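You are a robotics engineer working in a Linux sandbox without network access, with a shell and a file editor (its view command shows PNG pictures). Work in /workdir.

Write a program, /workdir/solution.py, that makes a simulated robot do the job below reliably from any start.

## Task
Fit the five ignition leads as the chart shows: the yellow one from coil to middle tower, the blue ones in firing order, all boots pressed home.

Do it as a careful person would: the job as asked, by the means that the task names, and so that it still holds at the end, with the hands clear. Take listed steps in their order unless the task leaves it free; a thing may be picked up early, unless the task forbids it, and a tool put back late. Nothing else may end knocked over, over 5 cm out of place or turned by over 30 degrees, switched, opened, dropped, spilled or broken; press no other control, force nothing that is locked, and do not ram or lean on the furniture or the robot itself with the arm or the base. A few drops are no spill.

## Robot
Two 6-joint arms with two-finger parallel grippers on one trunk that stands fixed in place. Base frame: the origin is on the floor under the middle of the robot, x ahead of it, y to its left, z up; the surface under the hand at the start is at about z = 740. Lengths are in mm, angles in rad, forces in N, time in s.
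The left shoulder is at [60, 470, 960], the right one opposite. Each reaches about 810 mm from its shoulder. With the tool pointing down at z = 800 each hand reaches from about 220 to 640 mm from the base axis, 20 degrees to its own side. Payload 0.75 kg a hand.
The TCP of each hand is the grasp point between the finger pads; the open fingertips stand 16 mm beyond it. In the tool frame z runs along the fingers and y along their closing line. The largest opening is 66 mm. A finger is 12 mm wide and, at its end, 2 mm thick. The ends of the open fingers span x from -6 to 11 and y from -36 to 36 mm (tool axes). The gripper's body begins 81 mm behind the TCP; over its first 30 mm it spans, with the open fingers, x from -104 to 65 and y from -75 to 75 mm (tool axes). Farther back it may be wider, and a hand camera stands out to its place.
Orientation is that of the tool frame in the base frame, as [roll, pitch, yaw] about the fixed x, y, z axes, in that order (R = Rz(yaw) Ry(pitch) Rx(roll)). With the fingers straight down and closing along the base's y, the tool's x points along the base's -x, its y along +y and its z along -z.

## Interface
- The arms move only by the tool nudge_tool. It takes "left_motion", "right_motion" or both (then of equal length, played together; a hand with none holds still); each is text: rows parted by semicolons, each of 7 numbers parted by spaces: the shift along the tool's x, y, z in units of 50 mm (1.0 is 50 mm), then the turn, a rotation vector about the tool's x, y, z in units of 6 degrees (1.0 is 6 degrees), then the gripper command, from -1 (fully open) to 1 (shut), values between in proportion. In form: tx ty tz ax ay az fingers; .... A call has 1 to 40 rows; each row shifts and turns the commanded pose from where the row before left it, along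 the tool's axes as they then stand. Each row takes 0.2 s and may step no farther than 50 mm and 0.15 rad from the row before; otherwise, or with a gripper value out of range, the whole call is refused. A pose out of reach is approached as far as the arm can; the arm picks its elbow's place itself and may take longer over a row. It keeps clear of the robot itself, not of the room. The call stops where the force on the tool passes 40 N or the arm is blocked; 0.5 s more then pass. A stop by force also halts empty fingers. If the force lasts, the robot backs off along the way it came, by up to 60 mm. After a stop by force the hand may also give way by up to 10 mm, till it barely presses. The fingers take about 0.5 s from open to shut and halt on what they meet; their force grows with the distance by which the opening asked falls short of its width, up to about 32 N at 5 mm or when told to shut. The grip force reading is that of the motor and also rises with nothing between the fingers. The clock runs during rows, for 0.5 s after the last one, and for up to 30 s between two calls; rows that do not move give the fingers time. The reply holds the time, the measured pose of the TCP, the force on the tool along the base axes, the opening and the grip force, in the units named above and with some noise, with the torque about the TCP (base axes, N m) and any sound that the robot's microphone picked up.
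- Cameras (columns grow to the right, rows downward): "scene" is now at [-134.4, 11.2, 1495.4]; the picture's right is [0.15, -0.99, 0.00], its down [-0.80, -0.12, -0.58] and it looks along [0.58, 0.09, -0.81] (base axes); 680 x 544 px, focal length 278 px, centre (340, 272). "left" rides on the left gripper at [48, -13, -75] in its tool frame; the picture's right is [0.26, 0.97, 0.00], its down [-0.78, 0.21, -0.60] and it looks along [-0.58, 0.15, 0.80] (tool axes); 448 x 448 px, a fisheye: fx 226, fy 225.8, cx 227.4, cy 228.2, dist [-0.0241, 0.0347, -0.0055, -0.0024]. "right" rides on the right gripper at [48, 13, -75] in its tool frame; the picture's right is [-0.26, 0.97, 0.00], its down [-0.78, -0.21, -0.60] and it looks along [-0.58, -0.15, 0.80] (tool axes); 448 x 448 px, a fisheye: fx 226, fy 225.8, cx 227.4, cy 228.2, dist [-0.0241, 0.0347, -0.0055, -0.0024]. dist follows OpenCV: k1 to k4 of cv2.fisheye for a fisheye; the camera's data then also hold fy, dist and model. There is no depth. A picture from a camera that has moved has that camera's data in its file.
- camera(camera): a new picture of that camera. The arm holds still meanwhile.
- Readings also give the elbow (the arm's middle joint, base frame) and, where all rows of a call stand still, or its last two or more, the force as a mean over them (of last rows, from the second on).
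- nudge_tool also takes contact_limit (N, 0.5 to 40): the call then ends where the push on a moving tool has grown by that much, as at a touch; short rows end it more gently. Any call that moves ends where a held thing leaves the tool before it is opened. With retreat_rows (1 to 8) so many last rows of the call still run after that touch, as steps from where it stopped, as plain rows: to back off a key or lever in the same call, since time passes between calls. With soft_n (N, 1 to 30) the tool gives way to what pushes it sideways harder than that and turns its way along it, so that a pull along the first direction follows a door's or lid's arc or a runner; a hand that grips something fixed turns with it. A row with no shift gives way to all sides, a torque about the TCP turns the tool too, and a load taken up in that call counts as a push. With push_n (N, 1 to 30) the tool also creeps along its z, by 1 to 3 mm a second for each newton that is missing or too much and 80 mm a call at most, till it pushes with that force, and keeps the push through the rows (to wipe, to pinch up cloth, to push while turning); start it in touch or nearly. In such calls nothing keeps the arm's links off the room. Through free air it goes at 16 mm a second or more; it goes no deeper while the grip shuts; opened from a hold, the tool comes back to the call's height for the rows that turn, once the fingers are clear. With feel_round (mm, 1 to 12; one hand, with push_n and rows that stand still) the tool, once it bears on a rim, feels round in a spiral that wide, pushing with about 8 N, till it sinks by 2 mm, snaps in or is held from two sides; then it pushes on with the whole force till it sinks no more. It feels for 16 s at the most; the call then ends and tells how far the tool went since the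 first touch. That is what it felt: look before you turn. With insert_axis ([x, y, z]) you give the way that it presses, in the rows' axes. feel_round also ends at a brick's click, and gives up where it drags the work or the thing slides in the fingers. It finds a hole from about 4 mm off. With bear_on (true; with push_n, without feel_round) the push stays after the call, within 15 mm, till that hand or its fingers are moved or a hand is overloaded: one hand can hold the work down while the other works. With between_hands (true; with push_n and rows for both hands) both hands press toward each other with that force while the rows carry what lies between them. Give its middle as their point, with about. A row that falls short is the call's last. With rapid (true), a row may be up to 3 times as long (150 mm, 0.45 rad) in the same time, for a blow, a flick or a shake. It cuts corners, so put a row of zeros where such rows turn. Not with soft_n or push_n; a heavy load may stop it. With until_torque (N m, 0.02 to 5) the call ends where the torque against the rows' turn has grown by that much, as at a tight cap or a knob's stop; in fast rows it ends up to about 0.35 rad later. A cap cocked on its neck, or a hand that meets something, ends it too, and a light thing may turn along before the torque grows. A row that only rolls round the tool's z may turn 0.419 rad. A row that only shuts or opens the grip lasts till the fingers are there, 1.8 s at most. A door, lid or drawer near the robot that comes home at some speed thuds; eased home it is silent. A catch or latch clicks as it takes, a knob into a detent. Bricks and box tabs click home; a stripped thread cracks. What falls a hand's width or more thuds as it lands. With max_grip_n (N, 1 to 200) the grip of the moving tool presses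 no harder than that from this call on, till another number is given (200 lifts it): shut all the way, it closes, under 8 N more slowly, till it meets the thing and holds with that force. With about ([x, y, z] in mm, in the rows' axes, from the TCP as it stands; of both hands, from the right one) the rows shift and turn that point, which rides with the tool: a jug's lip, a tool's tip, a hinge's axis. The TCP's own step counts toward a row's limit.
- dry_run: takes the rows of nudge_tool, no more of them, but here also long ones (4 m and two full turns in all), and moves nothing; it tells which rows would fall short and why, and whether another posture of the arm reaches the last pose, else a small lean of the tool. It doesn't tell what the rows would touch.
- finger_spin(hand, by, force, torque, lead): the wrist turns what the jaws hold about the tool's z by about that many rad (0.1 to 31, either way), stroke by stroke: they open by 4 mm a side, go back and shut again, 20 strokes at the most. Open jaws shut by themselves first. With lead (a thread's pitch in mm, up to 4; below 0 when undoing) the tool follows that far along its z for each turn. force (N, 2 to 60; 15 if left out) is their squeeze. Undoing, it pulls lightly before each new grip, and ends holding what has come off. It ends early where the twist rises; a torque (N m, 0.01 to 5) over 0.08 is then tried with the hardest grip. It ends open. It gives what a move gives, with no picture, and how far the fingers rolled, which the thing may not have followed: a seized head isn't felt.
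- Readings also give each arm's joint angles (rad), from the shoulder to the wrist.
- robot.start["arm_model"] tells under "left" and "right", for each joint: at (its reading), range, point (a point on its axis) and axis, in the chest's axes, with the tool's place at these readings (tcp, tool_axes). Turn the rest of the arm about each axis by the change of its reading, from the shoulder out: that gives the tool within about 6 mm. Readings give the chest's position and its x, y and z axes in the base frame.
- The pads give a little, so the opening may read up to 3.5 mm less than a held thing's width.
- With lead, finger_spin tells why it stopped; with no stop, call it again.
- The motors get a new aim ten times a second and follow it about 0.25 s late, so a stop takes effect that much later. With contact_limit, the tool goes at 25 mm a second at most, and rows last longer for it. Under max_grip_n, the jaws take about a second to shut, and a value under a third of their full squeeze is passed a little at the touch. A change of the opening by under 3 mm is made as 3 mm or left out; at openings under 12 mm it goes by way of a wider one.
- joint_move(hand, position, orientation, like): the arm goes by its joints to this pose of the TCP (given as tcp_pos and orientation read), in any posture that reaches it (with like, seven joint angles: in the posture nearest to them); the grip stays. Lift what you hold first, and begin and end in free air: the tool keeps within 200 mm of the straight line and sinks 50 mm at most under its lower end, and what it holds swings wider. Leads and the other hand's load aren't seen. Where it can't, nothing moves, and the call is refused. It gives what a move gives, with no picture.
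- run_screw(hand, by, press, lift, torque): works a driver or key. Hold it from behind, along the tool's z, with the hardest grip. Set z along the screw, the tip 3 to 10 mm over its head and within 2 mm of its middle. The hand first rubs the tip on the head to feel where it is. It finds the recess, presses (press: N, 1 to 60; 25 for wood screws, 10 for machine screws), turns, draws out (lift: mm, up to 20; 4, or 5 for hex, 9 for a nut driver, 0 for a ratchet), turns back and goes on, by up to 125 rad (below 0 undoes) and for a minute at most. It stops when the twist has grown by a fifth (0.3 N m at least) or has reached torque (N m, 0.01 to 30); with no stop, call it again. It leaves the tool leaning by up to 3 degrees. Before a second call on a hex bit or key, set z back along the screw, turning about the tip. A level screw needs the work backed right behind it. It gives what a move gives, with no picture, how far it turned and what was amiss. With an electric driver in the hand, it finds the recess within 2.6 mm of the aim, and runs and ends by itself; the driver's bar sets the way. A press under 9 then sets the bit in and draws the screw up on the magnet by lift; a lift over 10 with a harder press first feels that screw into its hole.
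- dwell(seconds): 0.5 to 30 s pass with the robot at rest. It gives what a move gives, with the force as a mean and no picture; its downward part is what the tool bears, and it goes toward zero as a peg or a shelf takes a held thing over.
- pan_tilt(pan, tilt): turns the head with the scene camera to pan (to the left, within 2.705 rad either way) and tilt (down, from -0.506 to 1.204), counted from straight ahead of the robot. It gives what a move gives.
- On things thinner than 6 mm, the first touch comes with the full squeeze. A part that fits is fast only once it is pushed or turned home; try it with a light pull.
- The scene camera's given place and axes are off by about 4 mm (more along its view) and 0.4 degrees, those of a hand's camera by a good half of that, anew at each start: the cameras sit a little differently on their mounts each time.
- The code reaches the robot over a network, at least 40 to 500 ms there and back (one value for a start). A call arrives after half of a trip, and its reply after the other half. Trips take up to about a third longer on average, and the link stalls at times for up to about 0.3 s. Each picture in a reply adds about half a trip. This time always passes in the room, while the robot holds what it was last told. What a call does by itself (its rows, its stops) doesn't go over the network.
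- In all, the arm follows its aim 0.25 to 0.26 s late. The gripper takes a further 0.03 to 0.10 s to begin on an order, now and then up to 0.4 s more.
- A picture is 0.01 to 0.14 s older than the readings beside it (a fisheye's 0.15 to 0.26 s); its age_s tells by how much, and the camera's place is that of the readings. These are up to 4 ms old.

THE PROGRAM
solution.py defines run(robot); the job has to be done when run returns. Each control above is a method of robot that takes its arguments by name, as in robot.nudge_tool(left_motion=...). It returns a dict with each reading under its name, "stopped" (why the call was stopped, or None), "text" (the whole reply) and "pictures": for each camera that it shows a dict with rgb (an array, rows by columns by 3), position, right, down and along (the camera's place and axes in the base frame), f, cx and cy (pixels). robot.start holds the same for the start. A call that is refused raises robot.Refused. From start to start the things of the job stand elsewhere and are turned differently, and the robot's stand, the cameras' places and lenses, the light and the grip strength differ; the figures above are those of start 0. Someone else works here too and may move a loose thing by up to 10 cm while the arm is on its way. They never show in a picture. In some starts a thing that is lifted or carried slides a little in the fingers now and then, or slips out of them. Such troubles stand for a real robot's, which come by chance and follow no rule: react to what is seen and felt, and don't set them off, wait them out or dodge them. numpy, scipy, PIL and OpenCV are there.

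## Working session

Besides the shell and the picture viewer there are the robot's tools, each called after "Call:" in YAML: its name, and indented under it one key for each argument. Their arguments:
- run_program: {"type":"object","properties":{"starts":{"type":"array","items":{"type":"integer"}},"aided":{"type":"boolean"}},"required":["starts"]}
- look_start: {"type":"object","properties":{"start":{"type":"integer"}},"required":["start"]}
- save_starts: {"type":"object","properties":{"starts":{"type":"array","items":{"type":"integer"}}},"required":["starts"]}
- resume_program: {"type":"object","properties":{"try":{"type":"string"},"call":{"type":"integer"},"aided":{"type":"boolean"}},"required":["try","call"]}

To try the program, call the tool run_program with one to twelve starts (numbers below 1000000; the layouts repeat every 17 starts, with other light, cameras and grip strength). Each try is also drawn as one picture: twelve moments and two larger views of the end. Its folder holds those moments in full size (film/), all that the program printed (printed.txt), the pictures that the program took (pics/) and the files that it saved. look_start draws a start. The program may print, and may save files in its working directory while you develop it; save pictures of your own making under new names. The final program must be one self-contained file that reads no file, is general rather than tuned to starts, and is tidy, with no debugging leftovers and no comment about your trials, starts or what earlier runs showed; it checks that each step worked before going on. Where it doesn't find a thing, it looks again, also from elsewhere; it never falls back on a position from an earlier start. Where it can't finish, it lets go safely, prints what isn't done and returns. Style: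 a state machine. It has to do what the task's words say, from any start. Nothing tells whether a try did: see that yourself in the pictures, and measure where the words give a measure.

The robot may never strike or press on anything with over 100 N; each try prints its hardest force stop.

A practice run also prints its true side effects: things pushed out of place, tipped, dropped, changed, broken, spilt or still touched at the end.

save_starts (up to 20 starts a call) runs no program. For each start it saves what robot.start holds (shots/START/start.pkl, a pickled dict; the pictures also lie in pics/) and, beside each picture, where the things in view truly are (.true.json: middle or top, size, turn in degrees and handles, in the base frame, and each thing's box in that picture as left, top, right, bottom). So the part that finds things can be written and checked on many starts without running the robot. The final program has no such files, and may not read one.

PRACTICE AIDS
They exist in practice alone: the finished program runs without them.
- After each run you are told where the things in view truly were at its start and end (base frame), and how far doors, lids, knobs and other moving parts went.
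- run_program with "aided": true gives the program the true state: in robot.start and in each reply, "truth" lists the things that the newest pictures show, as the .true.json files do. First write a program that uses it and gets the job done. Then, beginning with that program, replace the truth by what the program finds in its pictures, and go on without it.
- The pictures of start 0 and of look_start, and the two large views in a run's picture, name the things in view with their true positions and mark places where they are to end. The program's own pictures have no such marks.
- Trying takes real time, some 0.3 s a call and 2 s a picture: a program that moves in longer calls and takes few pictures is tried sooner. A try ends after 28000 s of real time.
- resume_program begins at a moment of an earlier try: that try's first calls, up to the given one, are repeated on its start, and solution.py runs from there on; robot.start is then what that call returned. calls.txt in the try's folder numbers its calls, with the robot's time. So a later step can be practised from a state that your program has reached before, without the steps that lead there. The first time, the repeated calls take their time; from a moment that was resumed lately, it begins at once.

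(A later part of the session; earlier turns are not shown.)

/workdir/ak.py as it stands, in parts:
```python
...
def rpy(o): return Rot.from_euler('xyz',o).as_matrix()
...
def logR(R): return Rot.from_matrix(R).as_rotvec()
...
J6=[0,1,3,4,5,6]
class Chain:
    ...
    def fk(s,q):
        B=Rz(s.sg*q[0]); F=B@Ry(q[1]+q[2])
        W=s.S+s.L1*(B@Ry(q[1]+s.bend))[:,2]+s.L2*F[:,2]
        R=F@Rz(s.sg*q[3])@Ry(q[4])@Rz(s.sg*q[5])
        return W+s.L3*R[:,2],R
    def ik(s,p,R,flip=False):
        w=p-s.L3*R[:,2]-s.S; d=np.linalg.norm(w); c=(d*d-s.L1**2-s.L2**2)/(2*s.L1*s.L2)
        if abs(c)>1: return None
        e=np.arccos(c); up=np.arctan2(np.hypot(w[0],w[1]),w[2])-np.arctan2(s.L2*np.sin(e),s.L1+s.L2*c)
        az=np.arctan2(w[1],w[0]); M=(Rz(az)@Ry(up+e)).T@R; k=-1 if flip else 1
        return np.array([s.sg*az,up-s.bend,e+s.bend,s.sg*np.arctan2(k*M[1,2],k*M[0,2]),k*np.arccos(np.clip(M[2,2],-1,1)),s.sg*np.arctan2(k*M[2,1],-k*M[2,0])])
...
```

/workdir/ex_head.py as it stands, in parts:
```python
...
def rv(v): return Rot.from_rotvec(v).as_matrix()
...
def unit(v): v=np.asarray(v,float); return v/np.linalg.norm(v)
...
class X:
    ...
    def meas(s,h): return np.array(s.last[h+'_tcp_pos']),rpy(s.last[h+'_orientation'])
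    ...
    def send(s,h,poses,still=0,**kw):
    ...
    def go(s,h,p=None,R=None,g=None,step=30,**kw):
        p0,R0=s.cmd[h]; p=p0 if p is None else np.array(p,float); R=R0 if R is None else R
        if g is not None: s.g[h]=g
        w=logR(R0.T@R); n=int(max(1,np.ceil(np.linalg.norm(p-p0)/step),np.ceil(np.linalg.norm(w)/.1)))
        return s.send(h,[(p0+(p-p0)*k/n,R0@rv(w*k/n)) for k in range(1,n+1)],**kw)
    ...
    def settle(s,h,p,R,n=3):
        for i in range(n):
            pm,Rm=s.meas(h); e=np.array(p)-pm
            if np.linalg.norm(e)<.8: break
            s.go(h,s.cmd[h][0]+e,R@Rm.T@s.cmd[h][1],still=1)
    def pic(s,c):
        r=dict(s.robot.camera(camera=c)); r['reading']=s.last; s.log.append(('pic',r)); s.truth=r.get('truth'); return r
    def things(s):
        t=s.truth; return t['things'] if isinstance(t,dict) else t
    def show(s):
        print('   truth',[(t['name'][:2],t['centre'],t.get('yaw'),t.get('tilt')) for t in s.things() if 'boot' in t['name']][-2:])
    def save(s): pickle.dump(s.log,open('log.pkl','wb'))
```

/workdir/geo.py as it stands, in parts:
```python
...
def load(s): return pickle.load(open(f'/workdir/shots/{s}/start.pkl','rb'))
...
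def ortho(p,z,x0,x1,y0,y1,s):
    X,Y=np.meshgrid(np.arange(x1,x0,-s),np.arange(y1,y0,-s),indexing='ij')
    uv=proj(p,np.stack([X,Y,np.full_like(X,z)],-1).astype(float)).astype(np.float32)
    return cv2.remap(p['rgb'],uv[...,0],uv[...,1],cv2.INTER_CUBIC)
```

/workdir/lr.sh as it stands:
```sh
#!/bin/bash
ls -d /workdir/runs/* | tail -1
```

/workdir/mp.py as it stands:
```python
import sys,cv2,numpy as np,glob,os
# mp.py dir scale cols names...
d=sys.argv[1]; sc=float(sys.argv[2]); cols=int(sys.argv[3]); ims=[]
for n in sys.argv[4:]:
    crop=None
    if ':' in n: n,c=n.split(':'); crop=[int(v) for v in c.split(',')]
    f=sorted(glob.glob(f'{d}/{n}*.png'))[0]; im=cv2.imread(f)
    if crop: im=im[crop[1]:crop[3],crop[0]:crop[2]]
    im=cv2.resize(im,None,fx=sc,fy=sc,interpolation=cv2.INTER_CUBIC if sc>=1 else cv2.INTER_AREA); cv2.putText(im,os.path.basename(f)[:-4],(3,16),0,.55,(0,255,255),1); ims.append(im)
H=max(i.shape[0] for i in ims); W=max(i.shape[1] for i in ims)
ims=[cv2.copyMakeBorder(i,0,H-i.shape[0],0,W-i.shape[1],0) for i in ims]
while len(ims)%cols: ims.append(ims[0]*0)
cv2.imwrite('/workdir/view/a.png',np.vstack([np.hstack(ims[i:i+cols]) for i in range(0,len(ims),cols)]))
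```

Call:
run_program:
  starts: [0]
  aided: true

```text
start 0: the program ran to its end; ended at 32 s after 23 calls; force stops 0; side effects: ig lead5 b is still touched; picture: runs/005_start0/film.png
truly, at the start (base frame, mm): blue plug lead middle [287.0, -14.0, 744.0]; plug boot middle [293.0, 267.0, 749.0], turned 179.0 degrees; tower boot middle [282.0, -288.0, 748.0], turned 179.0 degrees; blue plug lead middle [318.0, 146.0, 744.0]; plug boot middle [335.0, 387.0, 749.0], turned 176.0 degrees; tower boot middle [301.0, -87.0, 748.0], turned 176.0 degrees; blue plug lead middle [407.0, -122.0, 744.0]; plug boot middle [356.0, 113.0, 749.0], turned -174.0 degrees; tower boot middle [468.0, -348.0, 748.0], turned -166.0 degrees; blue plug lead middle [377.0, 132.0, 748.0]; plug boot middle [380.0, 327.0, 749.0], turned -178.0 degrees; tower boot middle [345.0, -53.0, 749.0], turned -7.0 degrees; yellow coil lead middle [357.0, -244.0, 745.0]; tower boot middle [365.0, -100.0, 748.0], turned 178.0 degrees; tower boot middle [343.0, -387.0, 748.0], turned 173.0 degrees
truly, at the end (base frame, mm): blue plug lead middle [287.0, -14.0, 744.0]; plug boot middle [293.0, 267.0, 749.0], turned 179.0 degrees; tower boot middle [282.0, -288.0, 748.0], turned 179.0 degrees; blue plug lead middle [318.0, 146.0, 744.0]; plug boot middle [335.0, 387.0, 749.0], turned 176.0 degrees; tower boot middle [301.0, -87.0, 748.0], turned 176.0 degrees; blue plug lead middle [407.0, -122.0, 744.0]; plug boot middle [356.0, 113.0, 749.0], turned -174.0 degrees; tower boot middle [468.0, -348.0, 748.0], turned -166.0 degrees; blue plug lead middle [377.0, 132.0, 748.0]; plug boot middle [380.0, 327.0, 749.0], turned -178.0 degrees; tower boot middle [345.0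, -53.0, 748.0], turned -7.0 degrees; yellow coil lead middle [585.0, -185.0, 915.0]; tower boot middle [653.0, -108.0, 832.0], turned 133.0 degrees; tower boot middle [524.0, -243.0, 878.0], turned 13.0 degrees; wiring chart middle [793.0, -97.0, 873.0], turned -96.0 degrees
 F [-5.8, -4.6, 5.4] w 36.0 0.1 q [ 34  29 118 -28  58 -29]
go r t 14.2 p [ 348.5 -374.5  757.4] err [  0.1   0.8 -10.4] [ 0.2 -0.1 -0.1] F [-12.5, -7.6, 19.3] w 36.8 1.7 q [ 34  32 118 -29  56 -28]
t: 14.2
left_tcp_pos: [300.4, 379.1, 997.3]
left_orientation: [-3.131, -0.014, -3.138]
left_contact_force: [12.7, -4.5, 5.0]
left_mean force: [12.59, -5.81, 4.44]
left_wrist_torque: [0.21, 0.3, 0.0]
left_gripper_width: 66.1
left_finger_force: 0.2
left_joint angles: [0.351, -0.305, 0.0, 2.101, 0.016, 1.354, 0.351]
left_elbow: [28.2, 481.9, 1263.9]
right_tcp_pos: [348.5, -374.5, 757.4]
right_orientation: [-3.141, -0.555, -1.693]
right_contact_force: [-12.5, -7.6, 19.3]
right_mean force: [-8.3, -5.41, 9.98]
right_wrist_torque: [0.36, 0.18, -0.03]
right_gripper_width: 36.8
right_finger_force: 1.7
right_joint angles: [0.586, 0.55, 0.0, 2.053, -0.501, 0.984, -0.489]
right_elbow: [232.8, -355.0, 1185.1]
right joints allow a turn about the tool's z of: [3.491, -2.443]
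chest position: [-0.2, 0.2, 959.8]
chest axes: [[1.0, 0.0, 0.0003], [0.0, 1.0, -0.0002], [-0.0003, 0.0002, 1.0]]
head pan, tilt: [0.154, 0.949]
go r t 16.2 p [ 342.6 -373.1  756.9] err [ -5.8   2.2 -10.9] [ 0.   0.9 -0.7] F [-12.0, 1.8, 23.2] w 14.7 32.0 q [ 34  32 118 -28  57 -28]
   truth [('to', [365.0, -100.0, 748.0], 178.0, 90), ('to', [336.0, -386.0, 748.0], 171.0, 90)]
go r t 18.6 p [ 346.6 -374.   804.3] err [  4.   -0.9 -12.6] [-0.  -0.4  0.5] F [6.1, 4.5, -9.9] w 14.7 32.0 q [ 34  24 118 -27  63 -32]
   truth [('to', [364.0, -104.0, 750.0], 159.0, 82), ('to', [341.0, -387.0, 795.0], 171.0, 90)]
go r t 20.8 p [ 344.2 -375.7  901.8] err [  1.6  -2.6 -15.1] [-0.3 -0.   0.5] F [-0.3, -0.2, -8.5] w 14.3 32.1 q [ 34  11 114 -24  79 -40]
   truth [('to', [364.0, -142.0, 758.0], 115.0, 51), ('to', [339.0, -388.0, 892.0], 172.0, 90)]
go r t 27.8 p [ 441.4 -259.9  920.1] err [ 1.4  0.1 -9.9] [-0.5 -0.1  0.6] F [6.9, 9.0, -4.7] w 14.7 32.1 q [ 48  11 126 -87  46 126]
   truth [('to', [474.0, -154.0, 804.0], 162.0, 9), ('to', [443.0, -262.0, 902.0], 13.0, 6)]
go r t 29.8 p [ 518.8 -243.2  918.4] err [-1.2 -1.2 -1.6] [ 0.2 -0.8  0.5] F [-10.0, -7.6, 1.7] w 14.7 32.3 q [ 41  20 111 -87  41 119]
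   truth [('to', [486.0, -81.0, 844.0], -149.0, 34), ('to', [522.0, -245.0, 901.0], 13.0, 6)]
go r t 31.4 p [ 521.9 -241.4  896.1] err [1.9 0.6 1.1] [ 0.5 -0.9  0.6] F [-2.8, -0.6, 3.6] w 14.7 31.8 q [ 41  24 111 -91  41 124]
   truth [('to', [616.0, -108.0, 807.0], 147.0, 26), ('to', [524.0, -243.0, 878.0], 13.0, 6)]
```

```bash
cd /workdir; R=$(./lr.sh); ls $R/pics | grep png | tr '\n' ' '; python3 - <<'E'
import cv2,glob,numpy as np
R=sorted(glob.glob('/workdir/runs/*'))[-1]
sc=sorted(glob.glob(R+'/pics/*scene.png'))[1:]; rt=sorted(glob.glob(R+'/pics/*right.png'))
a=[cv2.resize(cv2.imread(f)[170:340,360:560],(520,442),interpolation=cv2.INTER_CUBIC) for f in sc[-4:-1]]
b=[cv2.resize(cv2.imread(f),(520,520),interpolation=cv2.INTER_CUBIC) for f in rt[-3:]]
cv2.imwrite('view/a.png',np.vstack([np.hstack(a),np.hstack(b)]))
E
```

```text
000_left.png 000_right.png 000_scene.png 007_right.png 009_right.png 011_right.png 014_right.png 015_scene.png 017_scene.png 020_right.png 021_scene.png 023_right.png 024_scene.png 026_right.png 027_scene.png 
```

View /workdir/view/a.png

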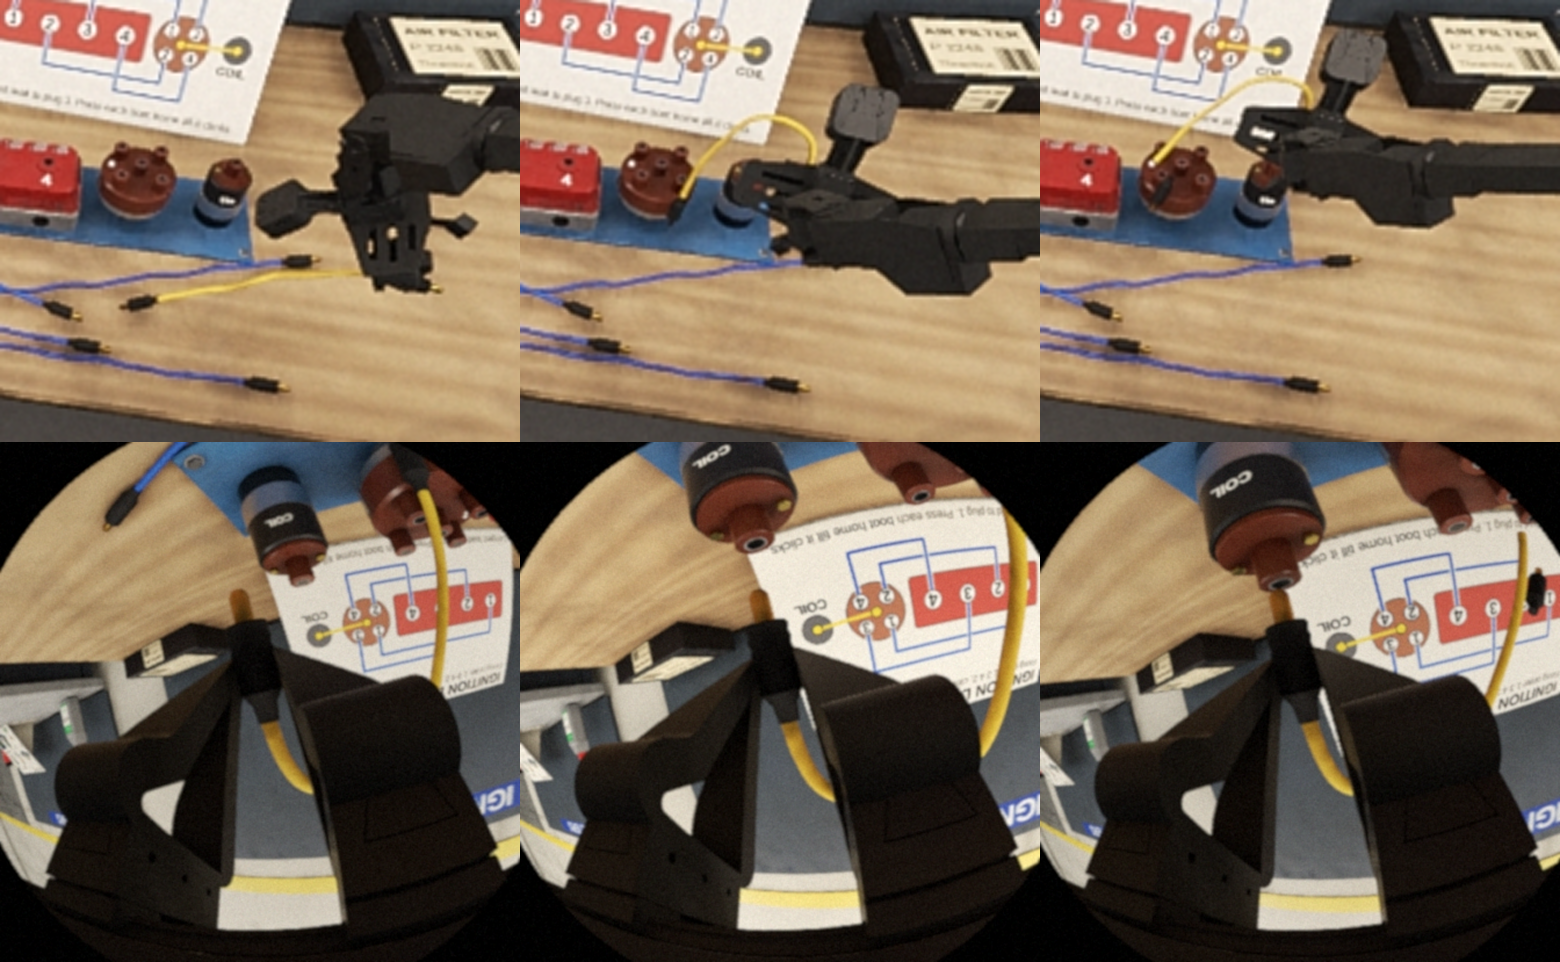

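```bash
cd /workdir; cat ex_head.py > solution.py; cat >> solution.py <<'E'
def run(robot):
    x=X(robot); go=x.go; pic=x.pic
    h='right'
    x.last=robot.dwell(seconds=1); x.cmd={k:x.meas(k) for k in H}; x.g[h]=1
    for i in range(3):
        x.last=robot.dwell(seconds=1.3); pic('scene'); x.show()
    R=x.meas(h)[1]
    r=x.send(h,[],still=10,push_n=12,feel_round=4,insert_axis=list(R.T@[0,0,-1.])); pic(h); x.show()
    x.cmd[h]=x.meas(h)
    r=x.send(h,[],still=10,push_n=25,insert_axis=list(R.T@[0,0,-1.])); pic(h); x.show()
    x.cmd[h]=x.meas(h)
    go(h,g=0,still=2); pic(h); x.show()
    go(h,x.cmd[h][0]+[-60,0,50]); pic(h); pic('scene'); x.show()
    x.last=robot.dwell(seconds=5); pic('scene'); x.show()
    x.save()
E
```

```text
(no output)
```

Call:
resume_program:
  try: "005_start0"
  call: 23
  aided: true

```text
start 0: the program ran to its end; ended at 67 s after 18 calls; force stops 1, the hardest at 40 N; side effects: none; picture: runs/006_start0/film.png
truly, at the start (base frame, mm): blue plug lead middle [287.0, -14.0, 744.0]; plug boot middle [293.0, 267.0, 749.0], turned 179.0 degrees; tower boot middle [282.0, -288.0, 748.0], turned 179.0 degrees; blue plug lead middle [318.0, 146.0, 744.0]; plug boot middle [335.0, 387.0, 749.0], turned 176.0 degrees; tower boot middle [301.0, -87.0, 748.0], turned 176.0 degrees; blue plug lead middle [407.0, -122.0, 744.0]; plug boot middle [356.0, 113.0, 749.0], turned -174.0 degrees; tower boot middle [468.0, -348.0, 748.0], turned -166.0 degrees; blue plug lead middle [377.0, 132.0, 748.0]; plug boot middle [380.0, 327.0, 749.0], turned -178.0 degrees; tower boot middle [345.0, -53.0, 749.0], turned -7.0 degrees; yellow coil lead middle [357.0, -244.0, 745.0]; tower boot middle [365.0, -100.0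, 748.0], turned 178.0 degrees; tower boot middle [343.0, -387.0, 748.0], turned 173.0 degrees
truly, at the end (base frame, mm): blue plug lead middle [287.0, -14.0, 744.0]; plug boot middle [293.0, 267.0, 749.0], turned 179.0 degrees; tower boot middle [282.0, -288.0, 748.0], turned 179.0 degrees; blue plug lead middle [318.0, 146.0, 744.0]; plug boot middle [335.0, 387.0, 749.0], turned 176.0 degrees; tower boot middle [301.0, -87.0, 748.0], turned 176.0 degrees; blue plug lead middle [406.0, -122.0, 744.0]; plug boot middle [356.0, 113.0, 749.0], turned -174.0 degrees; tower boot middle [468.0, -348.0, 748.0], turned -164.0 degrees; blue plug lead middle [377.0, 132.0, 748.0]; plug boot middle [380.0, 327.0, 749.0], turned -178.0 degrees; tower boot middle [345.0, -53.0, 749.0], turned -7.0 degrees; yellow coil lead middle [575.0, -236.0, 752.0]; tower boot middle [674.0, -132.0, 749.0], turned 115.0 degrees; tower boot middle [457.0, -306.0, 759.0], turned 100.0 degrees; wiring chart middle [793.0, -97.0, 873.0], turned -96.0 degrees
   truth [('to', [631.0, -108.0, 816.0], 139.0, 29), ('to', [524.0, -243.0, 878.0], 13.0, 6)]
   truth [('to', [631.0, -108.0, 816.0], 139.0, 29), ('to', [524.0, -243.0, 878.0], 13.0, 6)]
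   truth [('to', [631.0, -108.0, 816.0], 139.0, 29), ('to', [524.0, -243.0, 878.0], 13.0, 6)]
go r t 53.8 p [ 510.9 -252.3  871.6] err [-11.  -11.2 -24.4] [ 0.1 -1.1  1.9] F [-2.5, -0.3, 2.4] w 14.7 31.5 q [  41   25  116 -103   41  136]
     ['the right tool went since the first touch: [-12.8, -13.3, -18.3]', 'stopped in row 10 (right hand): it sank and bears again, or is held from two sides; the commanded pose is now the measured one']
   truth [('to', [628.0, -121.0, 795.0], 134.0, 31), ('to', [513.0, -255.0, 854.0], 15.0, 7)]
go r t 56.9 p [ 519.1 -252.2  869.7] err [ 8.2  0.1 -1.9] [ 1.3 -3.6 -0.6] F [-3.7, -1.2, 1.9] w 14.7 31.8 q [  40   27  116 -109   44  144]
     ['stopped in row 10 (right hand): the force on the tool passed its limit at 40 N (the readings are from after the stop); the commanded pose is now the measured one']
   truth [('to', [670.0, -158.0, 776.0], 104.0, 27), ('to', [520.0, -255.0, 853.0], 18.0, 18)]
go r t 58.7 p [ 518.8 -252.7  869.4] err [-0.3 -0.5 -0.3] [-0.1  0.1 -0.1] F [-2.2, -3.9, 0.5] w 32.5 0.0 q [  40   27  116 -108   44  143]
   truth [('to', [674.0, -132.0, 749.0], 115.0, 88), ('to', [457.0, -306.0, 759.0], 100.0, 91)]
go r t 60.2 p [ 461.6 -252.3  912.9] err [ 2.5 -0.1 -6.8] [-0.4  0.6  0. ] F [8.4, 8.1, -7.5] w 32.5 0.1 q [ 47  15 125 -99  47 137]
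   truth [('to', [674.0, -132.0, 749.0], 115.0, 88), ('to', [457.0, -306.0, 759.0], 100.0, 91)]
   truth [('to', [674.0, -132.0, 749.0], 115.0, 88), ('to', [457.0, -306.0, 759.0], 100.0, 91)]
```

```bash
cd /workdir; R=$(./lr.sh); ls $R/pics | grep png | tr '\n' ' '; cp runs/005_start0/pics/026_right.png tmp/a1.png; cp runs/005_start0/pics/023_right.png tmp/a0.png; cp $(ls $R/pics/*right.png | tail -4 | head -1) tmp/a2.png;  python3 mp.py tmp 4.5 3 a0:150,50,265,260 a1:150,50,265,260 a2:150,50,265,260
```

```text
028_scene.png 031_scene.png 033_scene.png 035_scene.png 038_right.png 040_right.png 042_right.png 045_right.png 046_scene.png 049_scene.png 
```

View /workdir/view/a.png

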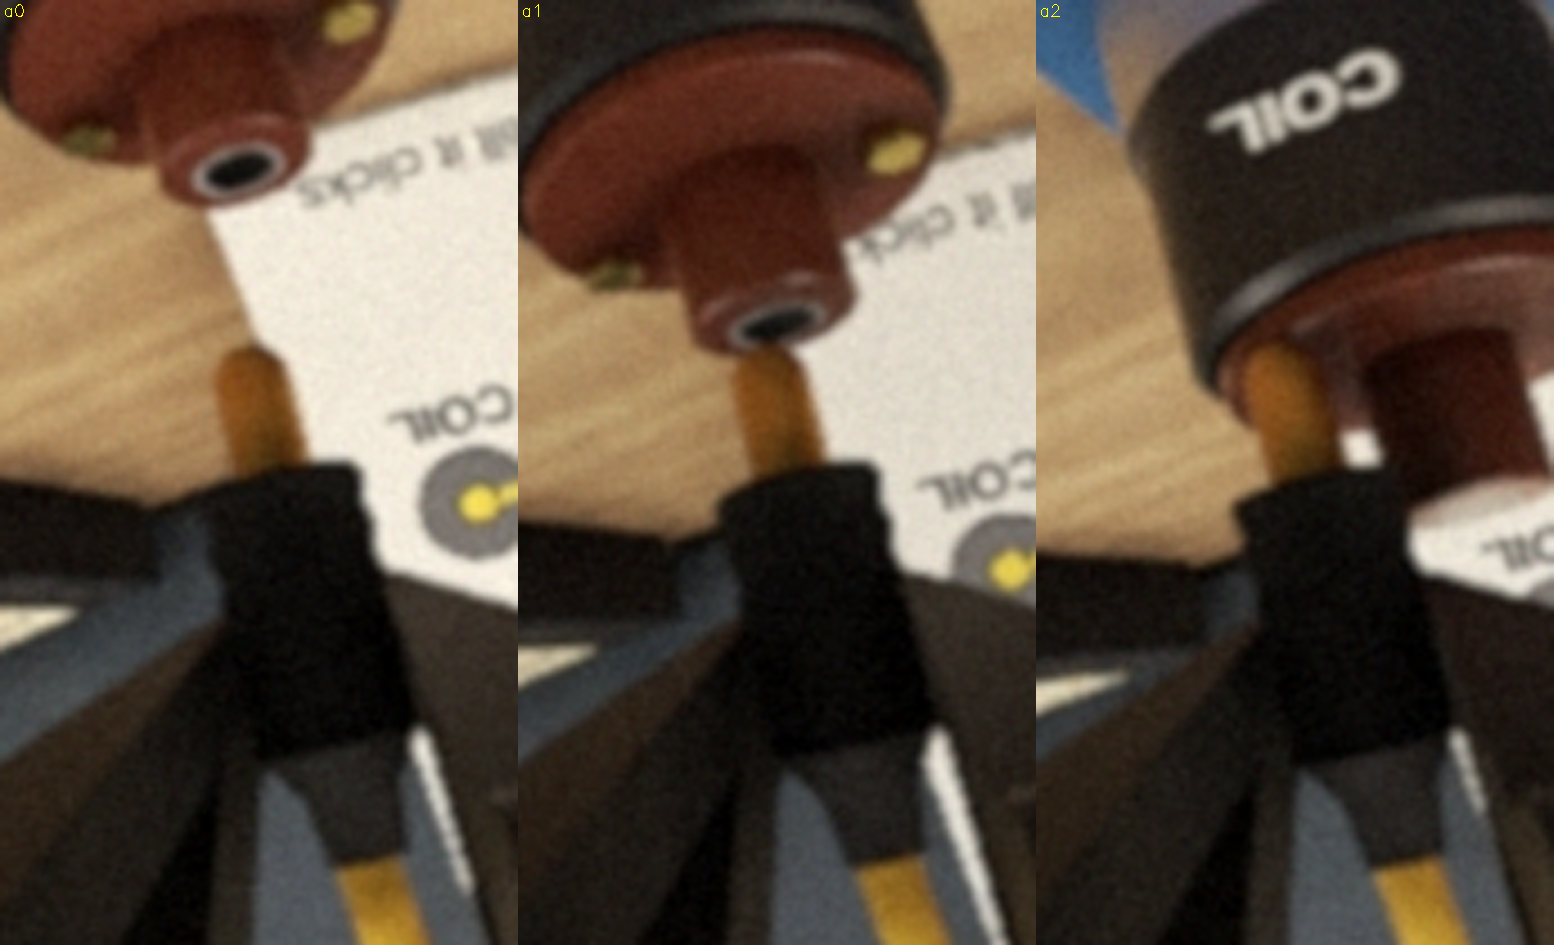

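```bash
cd /workdir; python3 - <<'E'
import pickle
from geo import *
log=pickle.load(open('runs/005_start0/log.pkl','rb'))
for tag,r in log:
    if tag=='pic' and 'scene' in r['pictures']:
        t=r['truth']; t=t['things'] if isinstance(t,dict) else t
        print([x for x in t if 'yellow' in x['name']][0]['corners'], [(x['centre'],x['foot_top_z']) for x in t if 'boot' in x['name']][-1], r['reading']['right_tcp_pos'])
log=pickle.load(open('runs/004_start0/log.pkl','rb'))
P=[r['pictures']['right'] for tag,r in log if tag=='pic' and 'right' in r['pictures']]
ims=[]
p=P[1]; im=ortho(p,748.5-4,320,365,-430,-345,.1); ims.append(im)
log=pickle.load(open('runs/003_start0/log.pkl','rb'))
P=[r['pictures']['left'] for tag,r in log if tag=='pic' and 'left' in r['pictures']]
p=P[0]; im=ortho(p,750,355,400,290,375,.1); ims.append(im)
cv2.imwrite('view/a.png',np.vstack(ims)[...,::-1])
E
```

```text
[[345.0, -363.0, 795.0], [345.0, -363.0, 795.0], [363.0, -128.0, 753.0], [363.0, -128.0, 753.0]] ([341.0, -387.0, 795.0], [784.0, 806.0]) [346.6, -374.0, 804.3]
[[343.0, -365.0, 892.0], [343.0, -365.0, 892.0], [363.0, -161.0, 773.0], [363.0, -161.0, 773.0]] ([339.0, -388.0, 892.0], [881.0, 904.0]) [344.2, -375.7, 901.8]
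[[446.0, -263.0, 926.0], [448.0, -262.0, 941.0], [483.0, -163.0, 874.0], [476.0, -156.0, 828.0]] ([443.0, -262.0, 902.0], [875.0, 929.0]) [441.4, -259.9, 920.1]
[[492.0, -92.0, 864.0], [524.0, -247.0, 925.0], [526.0, -245.0, 948.0], [492.0, -92.0, 864.0]] ([522.0, -245.0, 901.0], [874.0, 928.0]) [518.8, -243.2, 918.4]
[[526.0, -245.0, 902.0], [528.0, -244.0, 918.0], [610.0, -116.0, 829.0], [610.0, -116.0, 829.0]] ([524.0, -243.0, 878.0], [851.0, 905.0]) [521.9, -241.4, 896.1]
```

View /workdir/view/a.png

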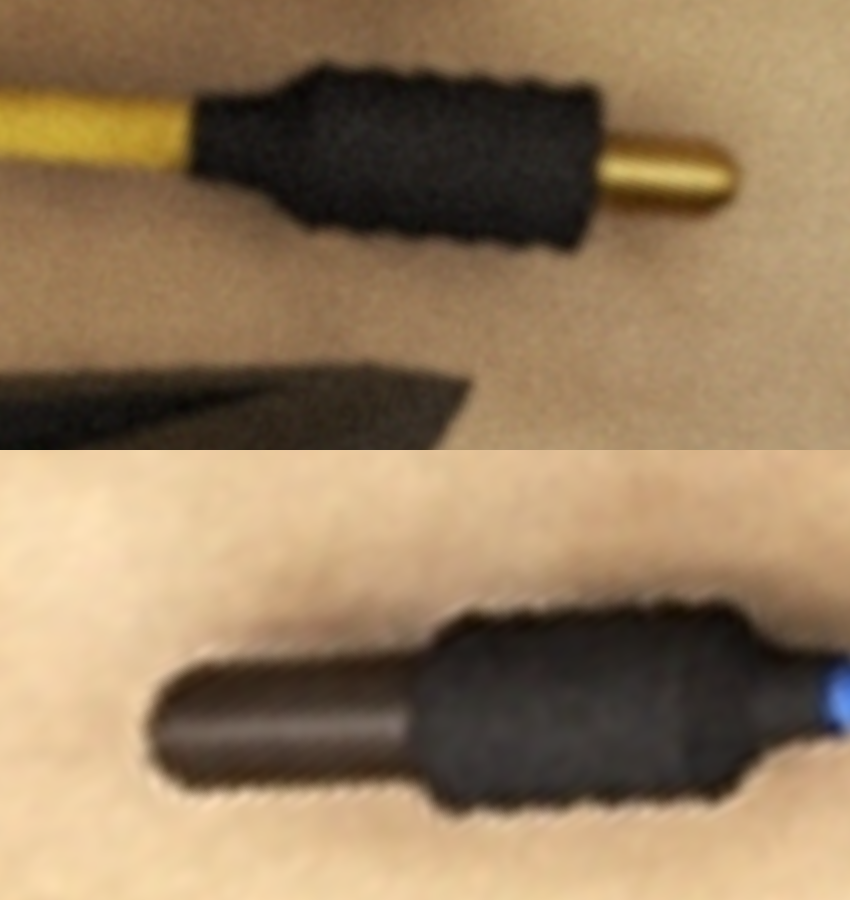

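```bash
cd /workdir; cat >> ex_head.py <<'E'
    def boot(s,k=-1):
        T=s.things(); b=[t for t in T if 'boot' in t['name']][k]; c=np.array(b['centre'])
        cs=np.array([t for t in T if 'yellow' in t['name']][0]['corners']); n=cs[np.argmin(np.linalg.norm(cs-c,axis=1))]
        d=unit(c-n); print('   boot',c,'tilt',b['tilt'],'dir',d*100,'tip',c+26*d); return c,d
E
cat ex_head.py > solution.py; cat >> solution.py <<'E'
def run(robot):
    x=X(robot); go=x.go; pic=x.pic
    h='right'
    x.last=robot.dwell(seconds=1); x.cmd={k:x.meas(k) for k in H}; x.g[h]=1
    p,R=x.meas(h)
    go(h,p+[0,0,12]); 
    R=rv(np.radians([-3,-4,0]))@R
    go(h,p+[2,0,12],R,still=1); pic('scene'); c,d=x.boot()
    off=c-x.meas(h)[0]
    for tx,ty in ((526,-241),):
        t=np.array([tx,ty,878.])-off
        x.settle(h,t,R,4); pic(h); pic('scene'); x.boot()
        for k in range(6):
            go(h,x.cmd[h][0]+[0,0,-4],step=2,still=2); pic('scene'); x.boot()
        pic(h)
    x.save()
E
```

```text
(no output)
```

Call:
resume_program:
  try: "005_start0"
  call: 23
  aided: true

```text
start 0: the program ran to its end; ended at 52 s after 23 calls; force stops 0; side effects: ig lead5 b is still touched; picture: runs/007_start0/film.png
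truly, at the start (base frame, mm): blue plug lead middle [287.0, -14.0, 744.0]; plug boot middle [293.0, 267.0, 749.0], turned 179.0 degrees; tower boot middle [282.0, -288.0, 748.0], turned 179.0 degrees; blue plug lead middle [318.0, 146.0, 744.0]; plug boot middle [335.0, 387.0, 749.0], turned 176.0 degrees; tower boot middle [301.0, -87.0, 748.0], turned 176.0 degrees; blue plug lead middle [407.0, -122.0, 744.0]; plug boot middle [356.0, 113.0, 749.0], turned -174.0 degrees; tower boot middle [468.0, -348.0, 748.0], turned -166.0 degrees; blue plug lead middle [377.0, 132.0, 748.0]; plug boot middle [380.0, 327.0, 749.0], turned -178.0 degrees; tower boot middle [345.0, -53.0, 749.0], turned -7.0 degrees; yellow coil lead middle [357.0, -244.0, 745.0]; tower boot middle [365.0, -100.0, 748.0], turned 178.0 degrees; tower boot middle [343.0, -387.0, 748.0], turned 173.0 degrees
truly, at the end (base frame, mm): blue plug lead middle [287.0, -14.0, 744.0]; plug boot middle [293.0, 267.0, 749.0], turned 179.0 degrees; tower boot middle [282.0, -288.0, 748.0], turned 179.0 degrees; blue plug lead middle [318.0, 146.0, 744.0]; plug boot middle [335.0, 387.0, 749.0], turned 176.0 degrees; tower boot middle [301.0, -87.0, 748.0], turned 176.0 degrees; blue plug lead middle [407.0, -122.0, 744.0]; plug boot middle [356.0, 113.0, 749.0], turned -174.0 degrees; tower boot middle [468.0, -348.0, 748.0], turned -166.0 degrees; blue plug lead middle [377.0, 132.0, 748.0]; plug boot middle [380.0, 327.0, 749.0], turned -178.0 degrees; tower boot middle [345.0, -53.0, 748.0], turned -7.0 degrees; yellow coil lead middle [563.0, -168.0, 905.0]; tower boot middle [596.0, -82.0, 813.0], turned 164.0 degrees; tower boot middle [530.0, -239.0, 872.0], turned 13.0 degrees; wiring chart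 middle [793.0, -97.0, 873.0], turned -96.0 degrees
go r t 34.5 p [ 519.7 -243.2  893.1] err [ -2.2  -2.1 -14.9] [-1.   1.3  0.1] F [1.1, 2.2, -5.6] w 14.7 32.0 q [ 41  24 111 -90  41 122]
go r t 35.6 p [ 525.7 -241.8  908.6] err [ 1.8 -0.7  0.6] [ 0.5 -0.1  0.3] F [3.1, 0.8, 4.5] w 14.7 31.4 q [ 42  24 111 -96  45 127]
   boot [ 529. -245.  891.] tilt 1 dir [   0.    0. -100.] tip [ 529. -245.  865.]
go r t 36.9 p [ 521.2 -238.8  893.4] err [ 0.3 -1.7 -1.6] [0.2 0.  0.1] F [-3.1, -3.9, 3.7] w 14.3 31.9 q [ 43  26 111 -96  46 129]
go r t 38.2 p [ 521.4 -237.6  893.3] err [-1.  -1.5 -3.9] [-0.3  0.3  0.3] F [-5.9, -4.1, 3.0] w 14.3 32.2 q [ 43  26 111 -97  46 128]
go r t 39.3 p [ 521.1 -237.3  892.5] err [-2.6 -1.  -7. ] [-0.6  0.7  0.5] F [-7.8, -4.8, 0.3] w 14.3 32.0 q [ 43  26 111 -96  46 128]
go r t 40.4 p [ 522.4 -237.2  893.9] err [-2.9 -0.4 -8.7] [-0.5  0.9  0.4] F [-5.4, -4.8, 0.5] w 14.3 32.0 q [ 43  26 111 -97  46 129]
   boot [ 526. -241.  876.] tilt 1 dir [   0.    0. -100.] tip [ 526. -241.  850.]
go r t 42.4 p [ 523.2 -236.8  895. ] err [-2.1  0.  -3.6] [0.1 0.3 0.5] F [-6.1, -5.0, 4.2] w 14.3 32.0 q [ 43  26 111 -97  46 130]
   boot [ 527. -240.  877.] tilt 1 dir [  0.    4.2 -99.9] tip [ 527.  -238.9  851. ]
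go r t 44.1 p [ 523.5 -236.5  891.1] err [-1.8  0.3 -3.5] [-0.   0.3  0.4] F [-8.0, -5.3, 5.3] w 14.3 32.4 q [ 43  27 111 -98  46 130]
   boot [ 527. -240.  873.] tilt 1 dir [  0.    4.2 -99.9] tip [ 527.  -238.9  847. ]
go r t 45.9 p [ 524.1 -236.4  889.9] err [-1.2  0.4 -0.7] [0.1 0.  0.4] F [-5.1, -4.9, 6.7] w 14.3 32.2 q [ 43  27 111 -98  46 131]
   boot [ 528. -240.  872.] tilt 1 dir [  4.2   4.2 -99.8] tip [ 529.1 -238.9  846. ]
go r t 47.6 p [ 524.6 -236.2  889.8] err [-0.7  0.6  3.2] [ 0.1 -0.3  0.3] F [-8.9, -6.6, 10.1] w 14.3 31.9 q [ 43  27 111 -99  47 132]
   boot [ 528. -240.  872.] tilt 1 dir [  0.    4.2 -99.9] tip [ 528.  -238.9  846. ]
go r t 49.4 p [ 525.4 -235.9  889.5] err [0.1 0.9 6.9] [ 0.  -0.9  0.4] F [-8.9, -5.9, 13.2] w 14.3 31.5 q [  43   28  111 -100   47  133]
   boot [ 529. -239.  872.] tilt 1 dir [  0.    4.2 -99.9] tip [ 529.  -237.9  846. ]
go r t 51.2 p [ 526.5 -235.6  889.5] err [ 1.2  1.2 10.9] [ 0.2 -1.3  0.7] F [-10.5, -7.3, 14.3] w 14.3 32.2 q [  43   28  111 -101   47  133]
   boot [ 530. -239.  872.] tilt 2 dir [  4.2   4.2 -99.8] tip [ 531.1 -237.9  846. ]
```

```bash
cd /workdir; R=$(./lr.sh); rm tmp/*; cp $(ls $R/pics/*right.png | head -1) tmp/a0.png;  cp $(ls $R/pics/*right.png | tail -1) tmp/a1.png; python3 mp.py tmp 5 2 a0:150,70,265,200 a1:150,70,265,200
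```

```text
(no output)
```

View /workdir/view/a.png

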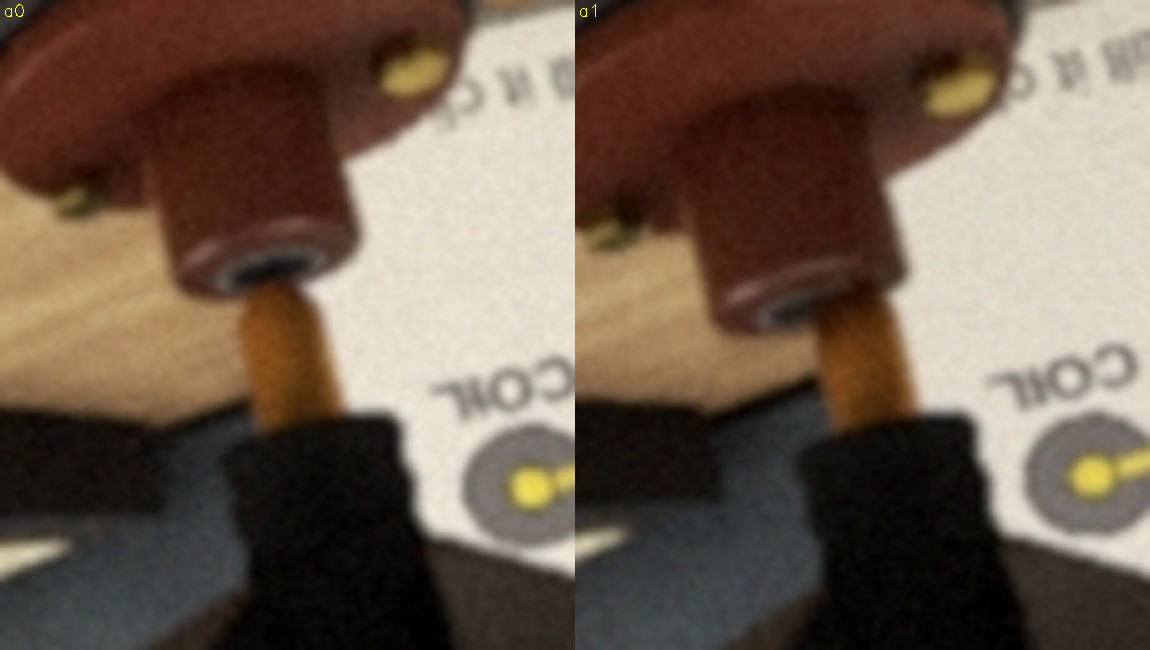

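```bash
cd /workdir; cat >> ak.py <<'E'
def jac(c,q):
    p,R=c.fk(q); J=np.zeros((6,6))
    for i in range(6):
        d=np.zeros(6); d[i]=1e-5; p2,R2=c.fk(q+d); J[:3,i]=(p2-p)/1e-5/1000; J[3:,i]=logR(R2@R.T)/1e-5
    return J
E
python3 - <<'E'
import pickle
from ak import *
from geo import load
np.set_printoptions(precision=2,suppress=True,linewidth=200)
st=load(0); c=Chain(st['arm_model']['right'],np.array(st['chest position']))
for run in ('004','005','007'):
    log=pickle.load(open(f'runs/{run}_start0/log.pkl','rb')); print(run)
    for tag,r in log:
        if tag!='go' or r['t']<3: continue
        q=np.array(r['right_joint angles'])[J6]; qc=c.ik(*r['cmd']['right']); qm=c.ik(np.array(r['right_tcp_pos']),rpy(r['right_orientation']))
        tau=jac(c,q).T@np.r_[r['right_contact_force'],r['right_wrist_torque']]
        print(r['t'],np.degrees(qm-qc),tau)
E
```

```text
004
5.4 [ 0.3  -0.31 -0.52  0.45  0.41  0.02] [ 0.53 -1.43 -2.13  0.3  -0.29  0.01]
10.4 [-0.1  -0.54  0.12  0.45 -0.13  0.07] [-1.06  0.41  3.73  0.47  1.86  0.06]
11.9 [-0.07 -0.54 -0.02  0.45  0.27 -0.44] [-1.02  0.25  3.37  0.29  2.39  0.04]
13.0 [-0.15 -0.73 -0.04  0.79  0.23 -0.71] [-0.79  0.15  3.05  0.32  2.2   0.02]
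14.1 [-0.18 -0.91 -0.07  0.49 -0.13 -0.48] [-0.36 -0.93 -0.   -0.21  0.83  0.05]
15.1 [-0.21 -0.97 -0.07  0.33 -0.51 -0.36] [-0.11 -1.59 -1.18 -0.58  0.22 -0.06]
17.8 [-0.19 -2.83  0.43  1.2   1.56 -1.64] [ 0.08  0.57 -0.16  0.04 -0.7   0.01]
19.7 [ 0.15 -0.08  0.12 -0.28 -0.08  0.  ] [-0.12 -0.5  -0.7  -0.15 -0.45 -0.01]
21.9 [ 0.21  1.12  0.04 -0.07  0.36  0.02] [ 0.61 -0.17 -1.47 -0.06 -0.56 -0.  ]
24.1 [-0.01  1.14  0.28 -0.11  0.13  0.2 ] [-0.11  2.08  0.93  0.27 -1.28  0.04]
31.1 [ 0.22  1.04 -0.17  0.3   0.34 -0.66] [ 2.54  2.05 -2.37 -0.61 -2.01  0.04]
33.1 [ 0.18 -0.49  0.72 -0.19  0.16  0.03] [-1.37 -0.52  3.05  0.76  1.72 -0.07]
34.8 [ 0.2  -0.54 -0.2   0.48  0.13 -0.8 ] [ 0.77 -2.27 -1.62 -0.37  0.39  0.08]
35.8 [ 0.25 -0.46 -0.15 -0.28  0.22 -0.12] [ 0.23 -2.15 -1.99 -0.51  0.47  0.03]
36.9 [ 0.19 -0.38 -0.12  0.21  0.08 -0.14] [ 0.34 -1.9  -0.9  -0.17  0.4   0.07]
38.1 [ 0.14 -0.26 -0.14  0.58  0.   -0.59] [-0.1  -1.51 -0.71 -0.13  0.36  0.05]
005
5.4 [ 0.3  -0.31 -0.52  0.45  0.41  0.02] [ 0.53 -1.43 -2.13  0.3  -0.29  0.01]
10.4 [-0.1  -0.46  0.    0.54 -0.05  0.17] [-1.07  0.41  3.75  0.47  1.87  0.05]
11.7 [-0.03 -0.55 -0.    0.48  0.27 -0.22] [-0.92  0.13  2.92  0.22  2.15  0.04]
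14.2 [ 0.02  1.69 -0.21 -0.32 -1.46  0.86] [-1.03 -2.74  4.55  0.53  4.03 -0.09]
16.2 [ 0.42  1.8  -0.07  0.83 -0.81  0.67] [ 1.62 -4.32  2.51  0.98  3.78 -0.21]
18.6 [-0.25  2.06 -0.12 -1.1  -2.13  0.78] [ 0.81  1.33 -2.31  0.02 -2.62  0.04]
20.8 [-0.24  1.62  1.26 -0.79 -2.67  0.64] [ 0.12  2.11  1.24  0.49 -1.03  0.01]
27.8 [-0.2   1.55  0.51 -2.57 -0.38  2.43] [ 1.71  1.55 -2.19 -0.65 -1.43  0.01]
29.8 [-0.06 -0.14  1.19 -2.63 -0.33  2.69] [-1.47 -0.28  3.26  0.85  1.69 -0.07]
31.4 [-0.24 -0.03  0.4  -2.33 -0.48  2.07] [ 0.11 -1.58 -0.32 -0.03  0.63  0.03]
007
34.5 [-0.07  1.49  0.42 -0.39 -0.19  0.46] [ 0.66  2.65  1.1   0.21 -0.62 -0.1 ]
35.6 [-0.4  -0.13  0.12 -0.77 -0.65  0.63] [-0.13 -2.3  -2.22 -0.63  0.08  0.02]
36.9 [-0.28  0.02  0.38 -0.73 -0.32  0.76] [-0.89 -1.5   0.39  0.06  0.8  -0.07]
38.2 [-0.13  0.21  0.5  -0.64 -0.21  0.45] [-0.58 -1.01  1.28  0.39  0.96 -0.05]
39.3 [ 0.    0.4   0.69 -0.56 -0.35  0.35] [-0.58  0.41  2.65  0.79  0.92 -0.05]
40.4 [ 0.06  0.59  0.61 -0.37 -0.43  0.4 ] [-0.81  0.31  2.16  0.81  0.32  0.04]
42.4 [ 0.02  0.04  0.65 -0.71 -0.43  0.8 ] [-0.68 -1.47  1.22  0.47  0.71 -0.  ]
44.1 [ 0.05  0.12  0.49 -0.55 -0.36  0.56] [-0.38 -1.91  1.37  0.51  0.83  0.01]
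45.9 [ 0.05 -0.11  0.39 -0.51 -0.19  0.46] [-0.85 -2.73  0.24  0.16  1.   -0.01]
47.6 [ 0.08 -0.49  0.33 -0.44 -0.02  0.17] [-0.82 -4.06  0.5   0.28  1.57 -0.04]
49.4 [ 0.09 -0.77  0.33 -0.86  0.25  0.29] [-0.49 -5.59 -0.55 -0.06  1.82 -0.07]
51.2 [-0.01 -1.19  0.37 -1.28  0.17  0.36] [-0.76 -6.06 -0.3   0.02  2.16 -0.06]
```

```bash
cd /workdir; cat runs/007_start0/calls.txt | tail -14 | tr '\n' ';'; cat ex_head.py > solution.py; cat >> solution.py <<'E'
def run(robot):
    x=X(robot); go=x.go; pic=x.pic
    h='right'
    x.last=robot.dwell(seconds=.5); x.cmd={k:x.meas(k) for k in H}; x.g[h]=1
    for k in range(9):
        go(h,x.cmd[h][0]+[-.7,-1,0],step=2,still=1); pic(h); x.boot()
    for k in range(8):
        go(h,x.cmd[h][0]+[0,0,-5],step=2.5,still=1); pic(h); x.boot()
    x.save()
E
```

```text
33 40.8 s camera;34 42.4 s nudge_tool;35 42.5 s camera;36 44.1 s nudge_tool;37 44.3 s camera;38 45.9 s nudge_tool;39 46.0 s camera;40 47.6 s nudge_tool;41 47.9 s camera;42 49.4 s nudge_tool;43 49.6 s camera;44 51.2 s nudge_tool;45 51.3 s camera;46 51.6 s camera;
```

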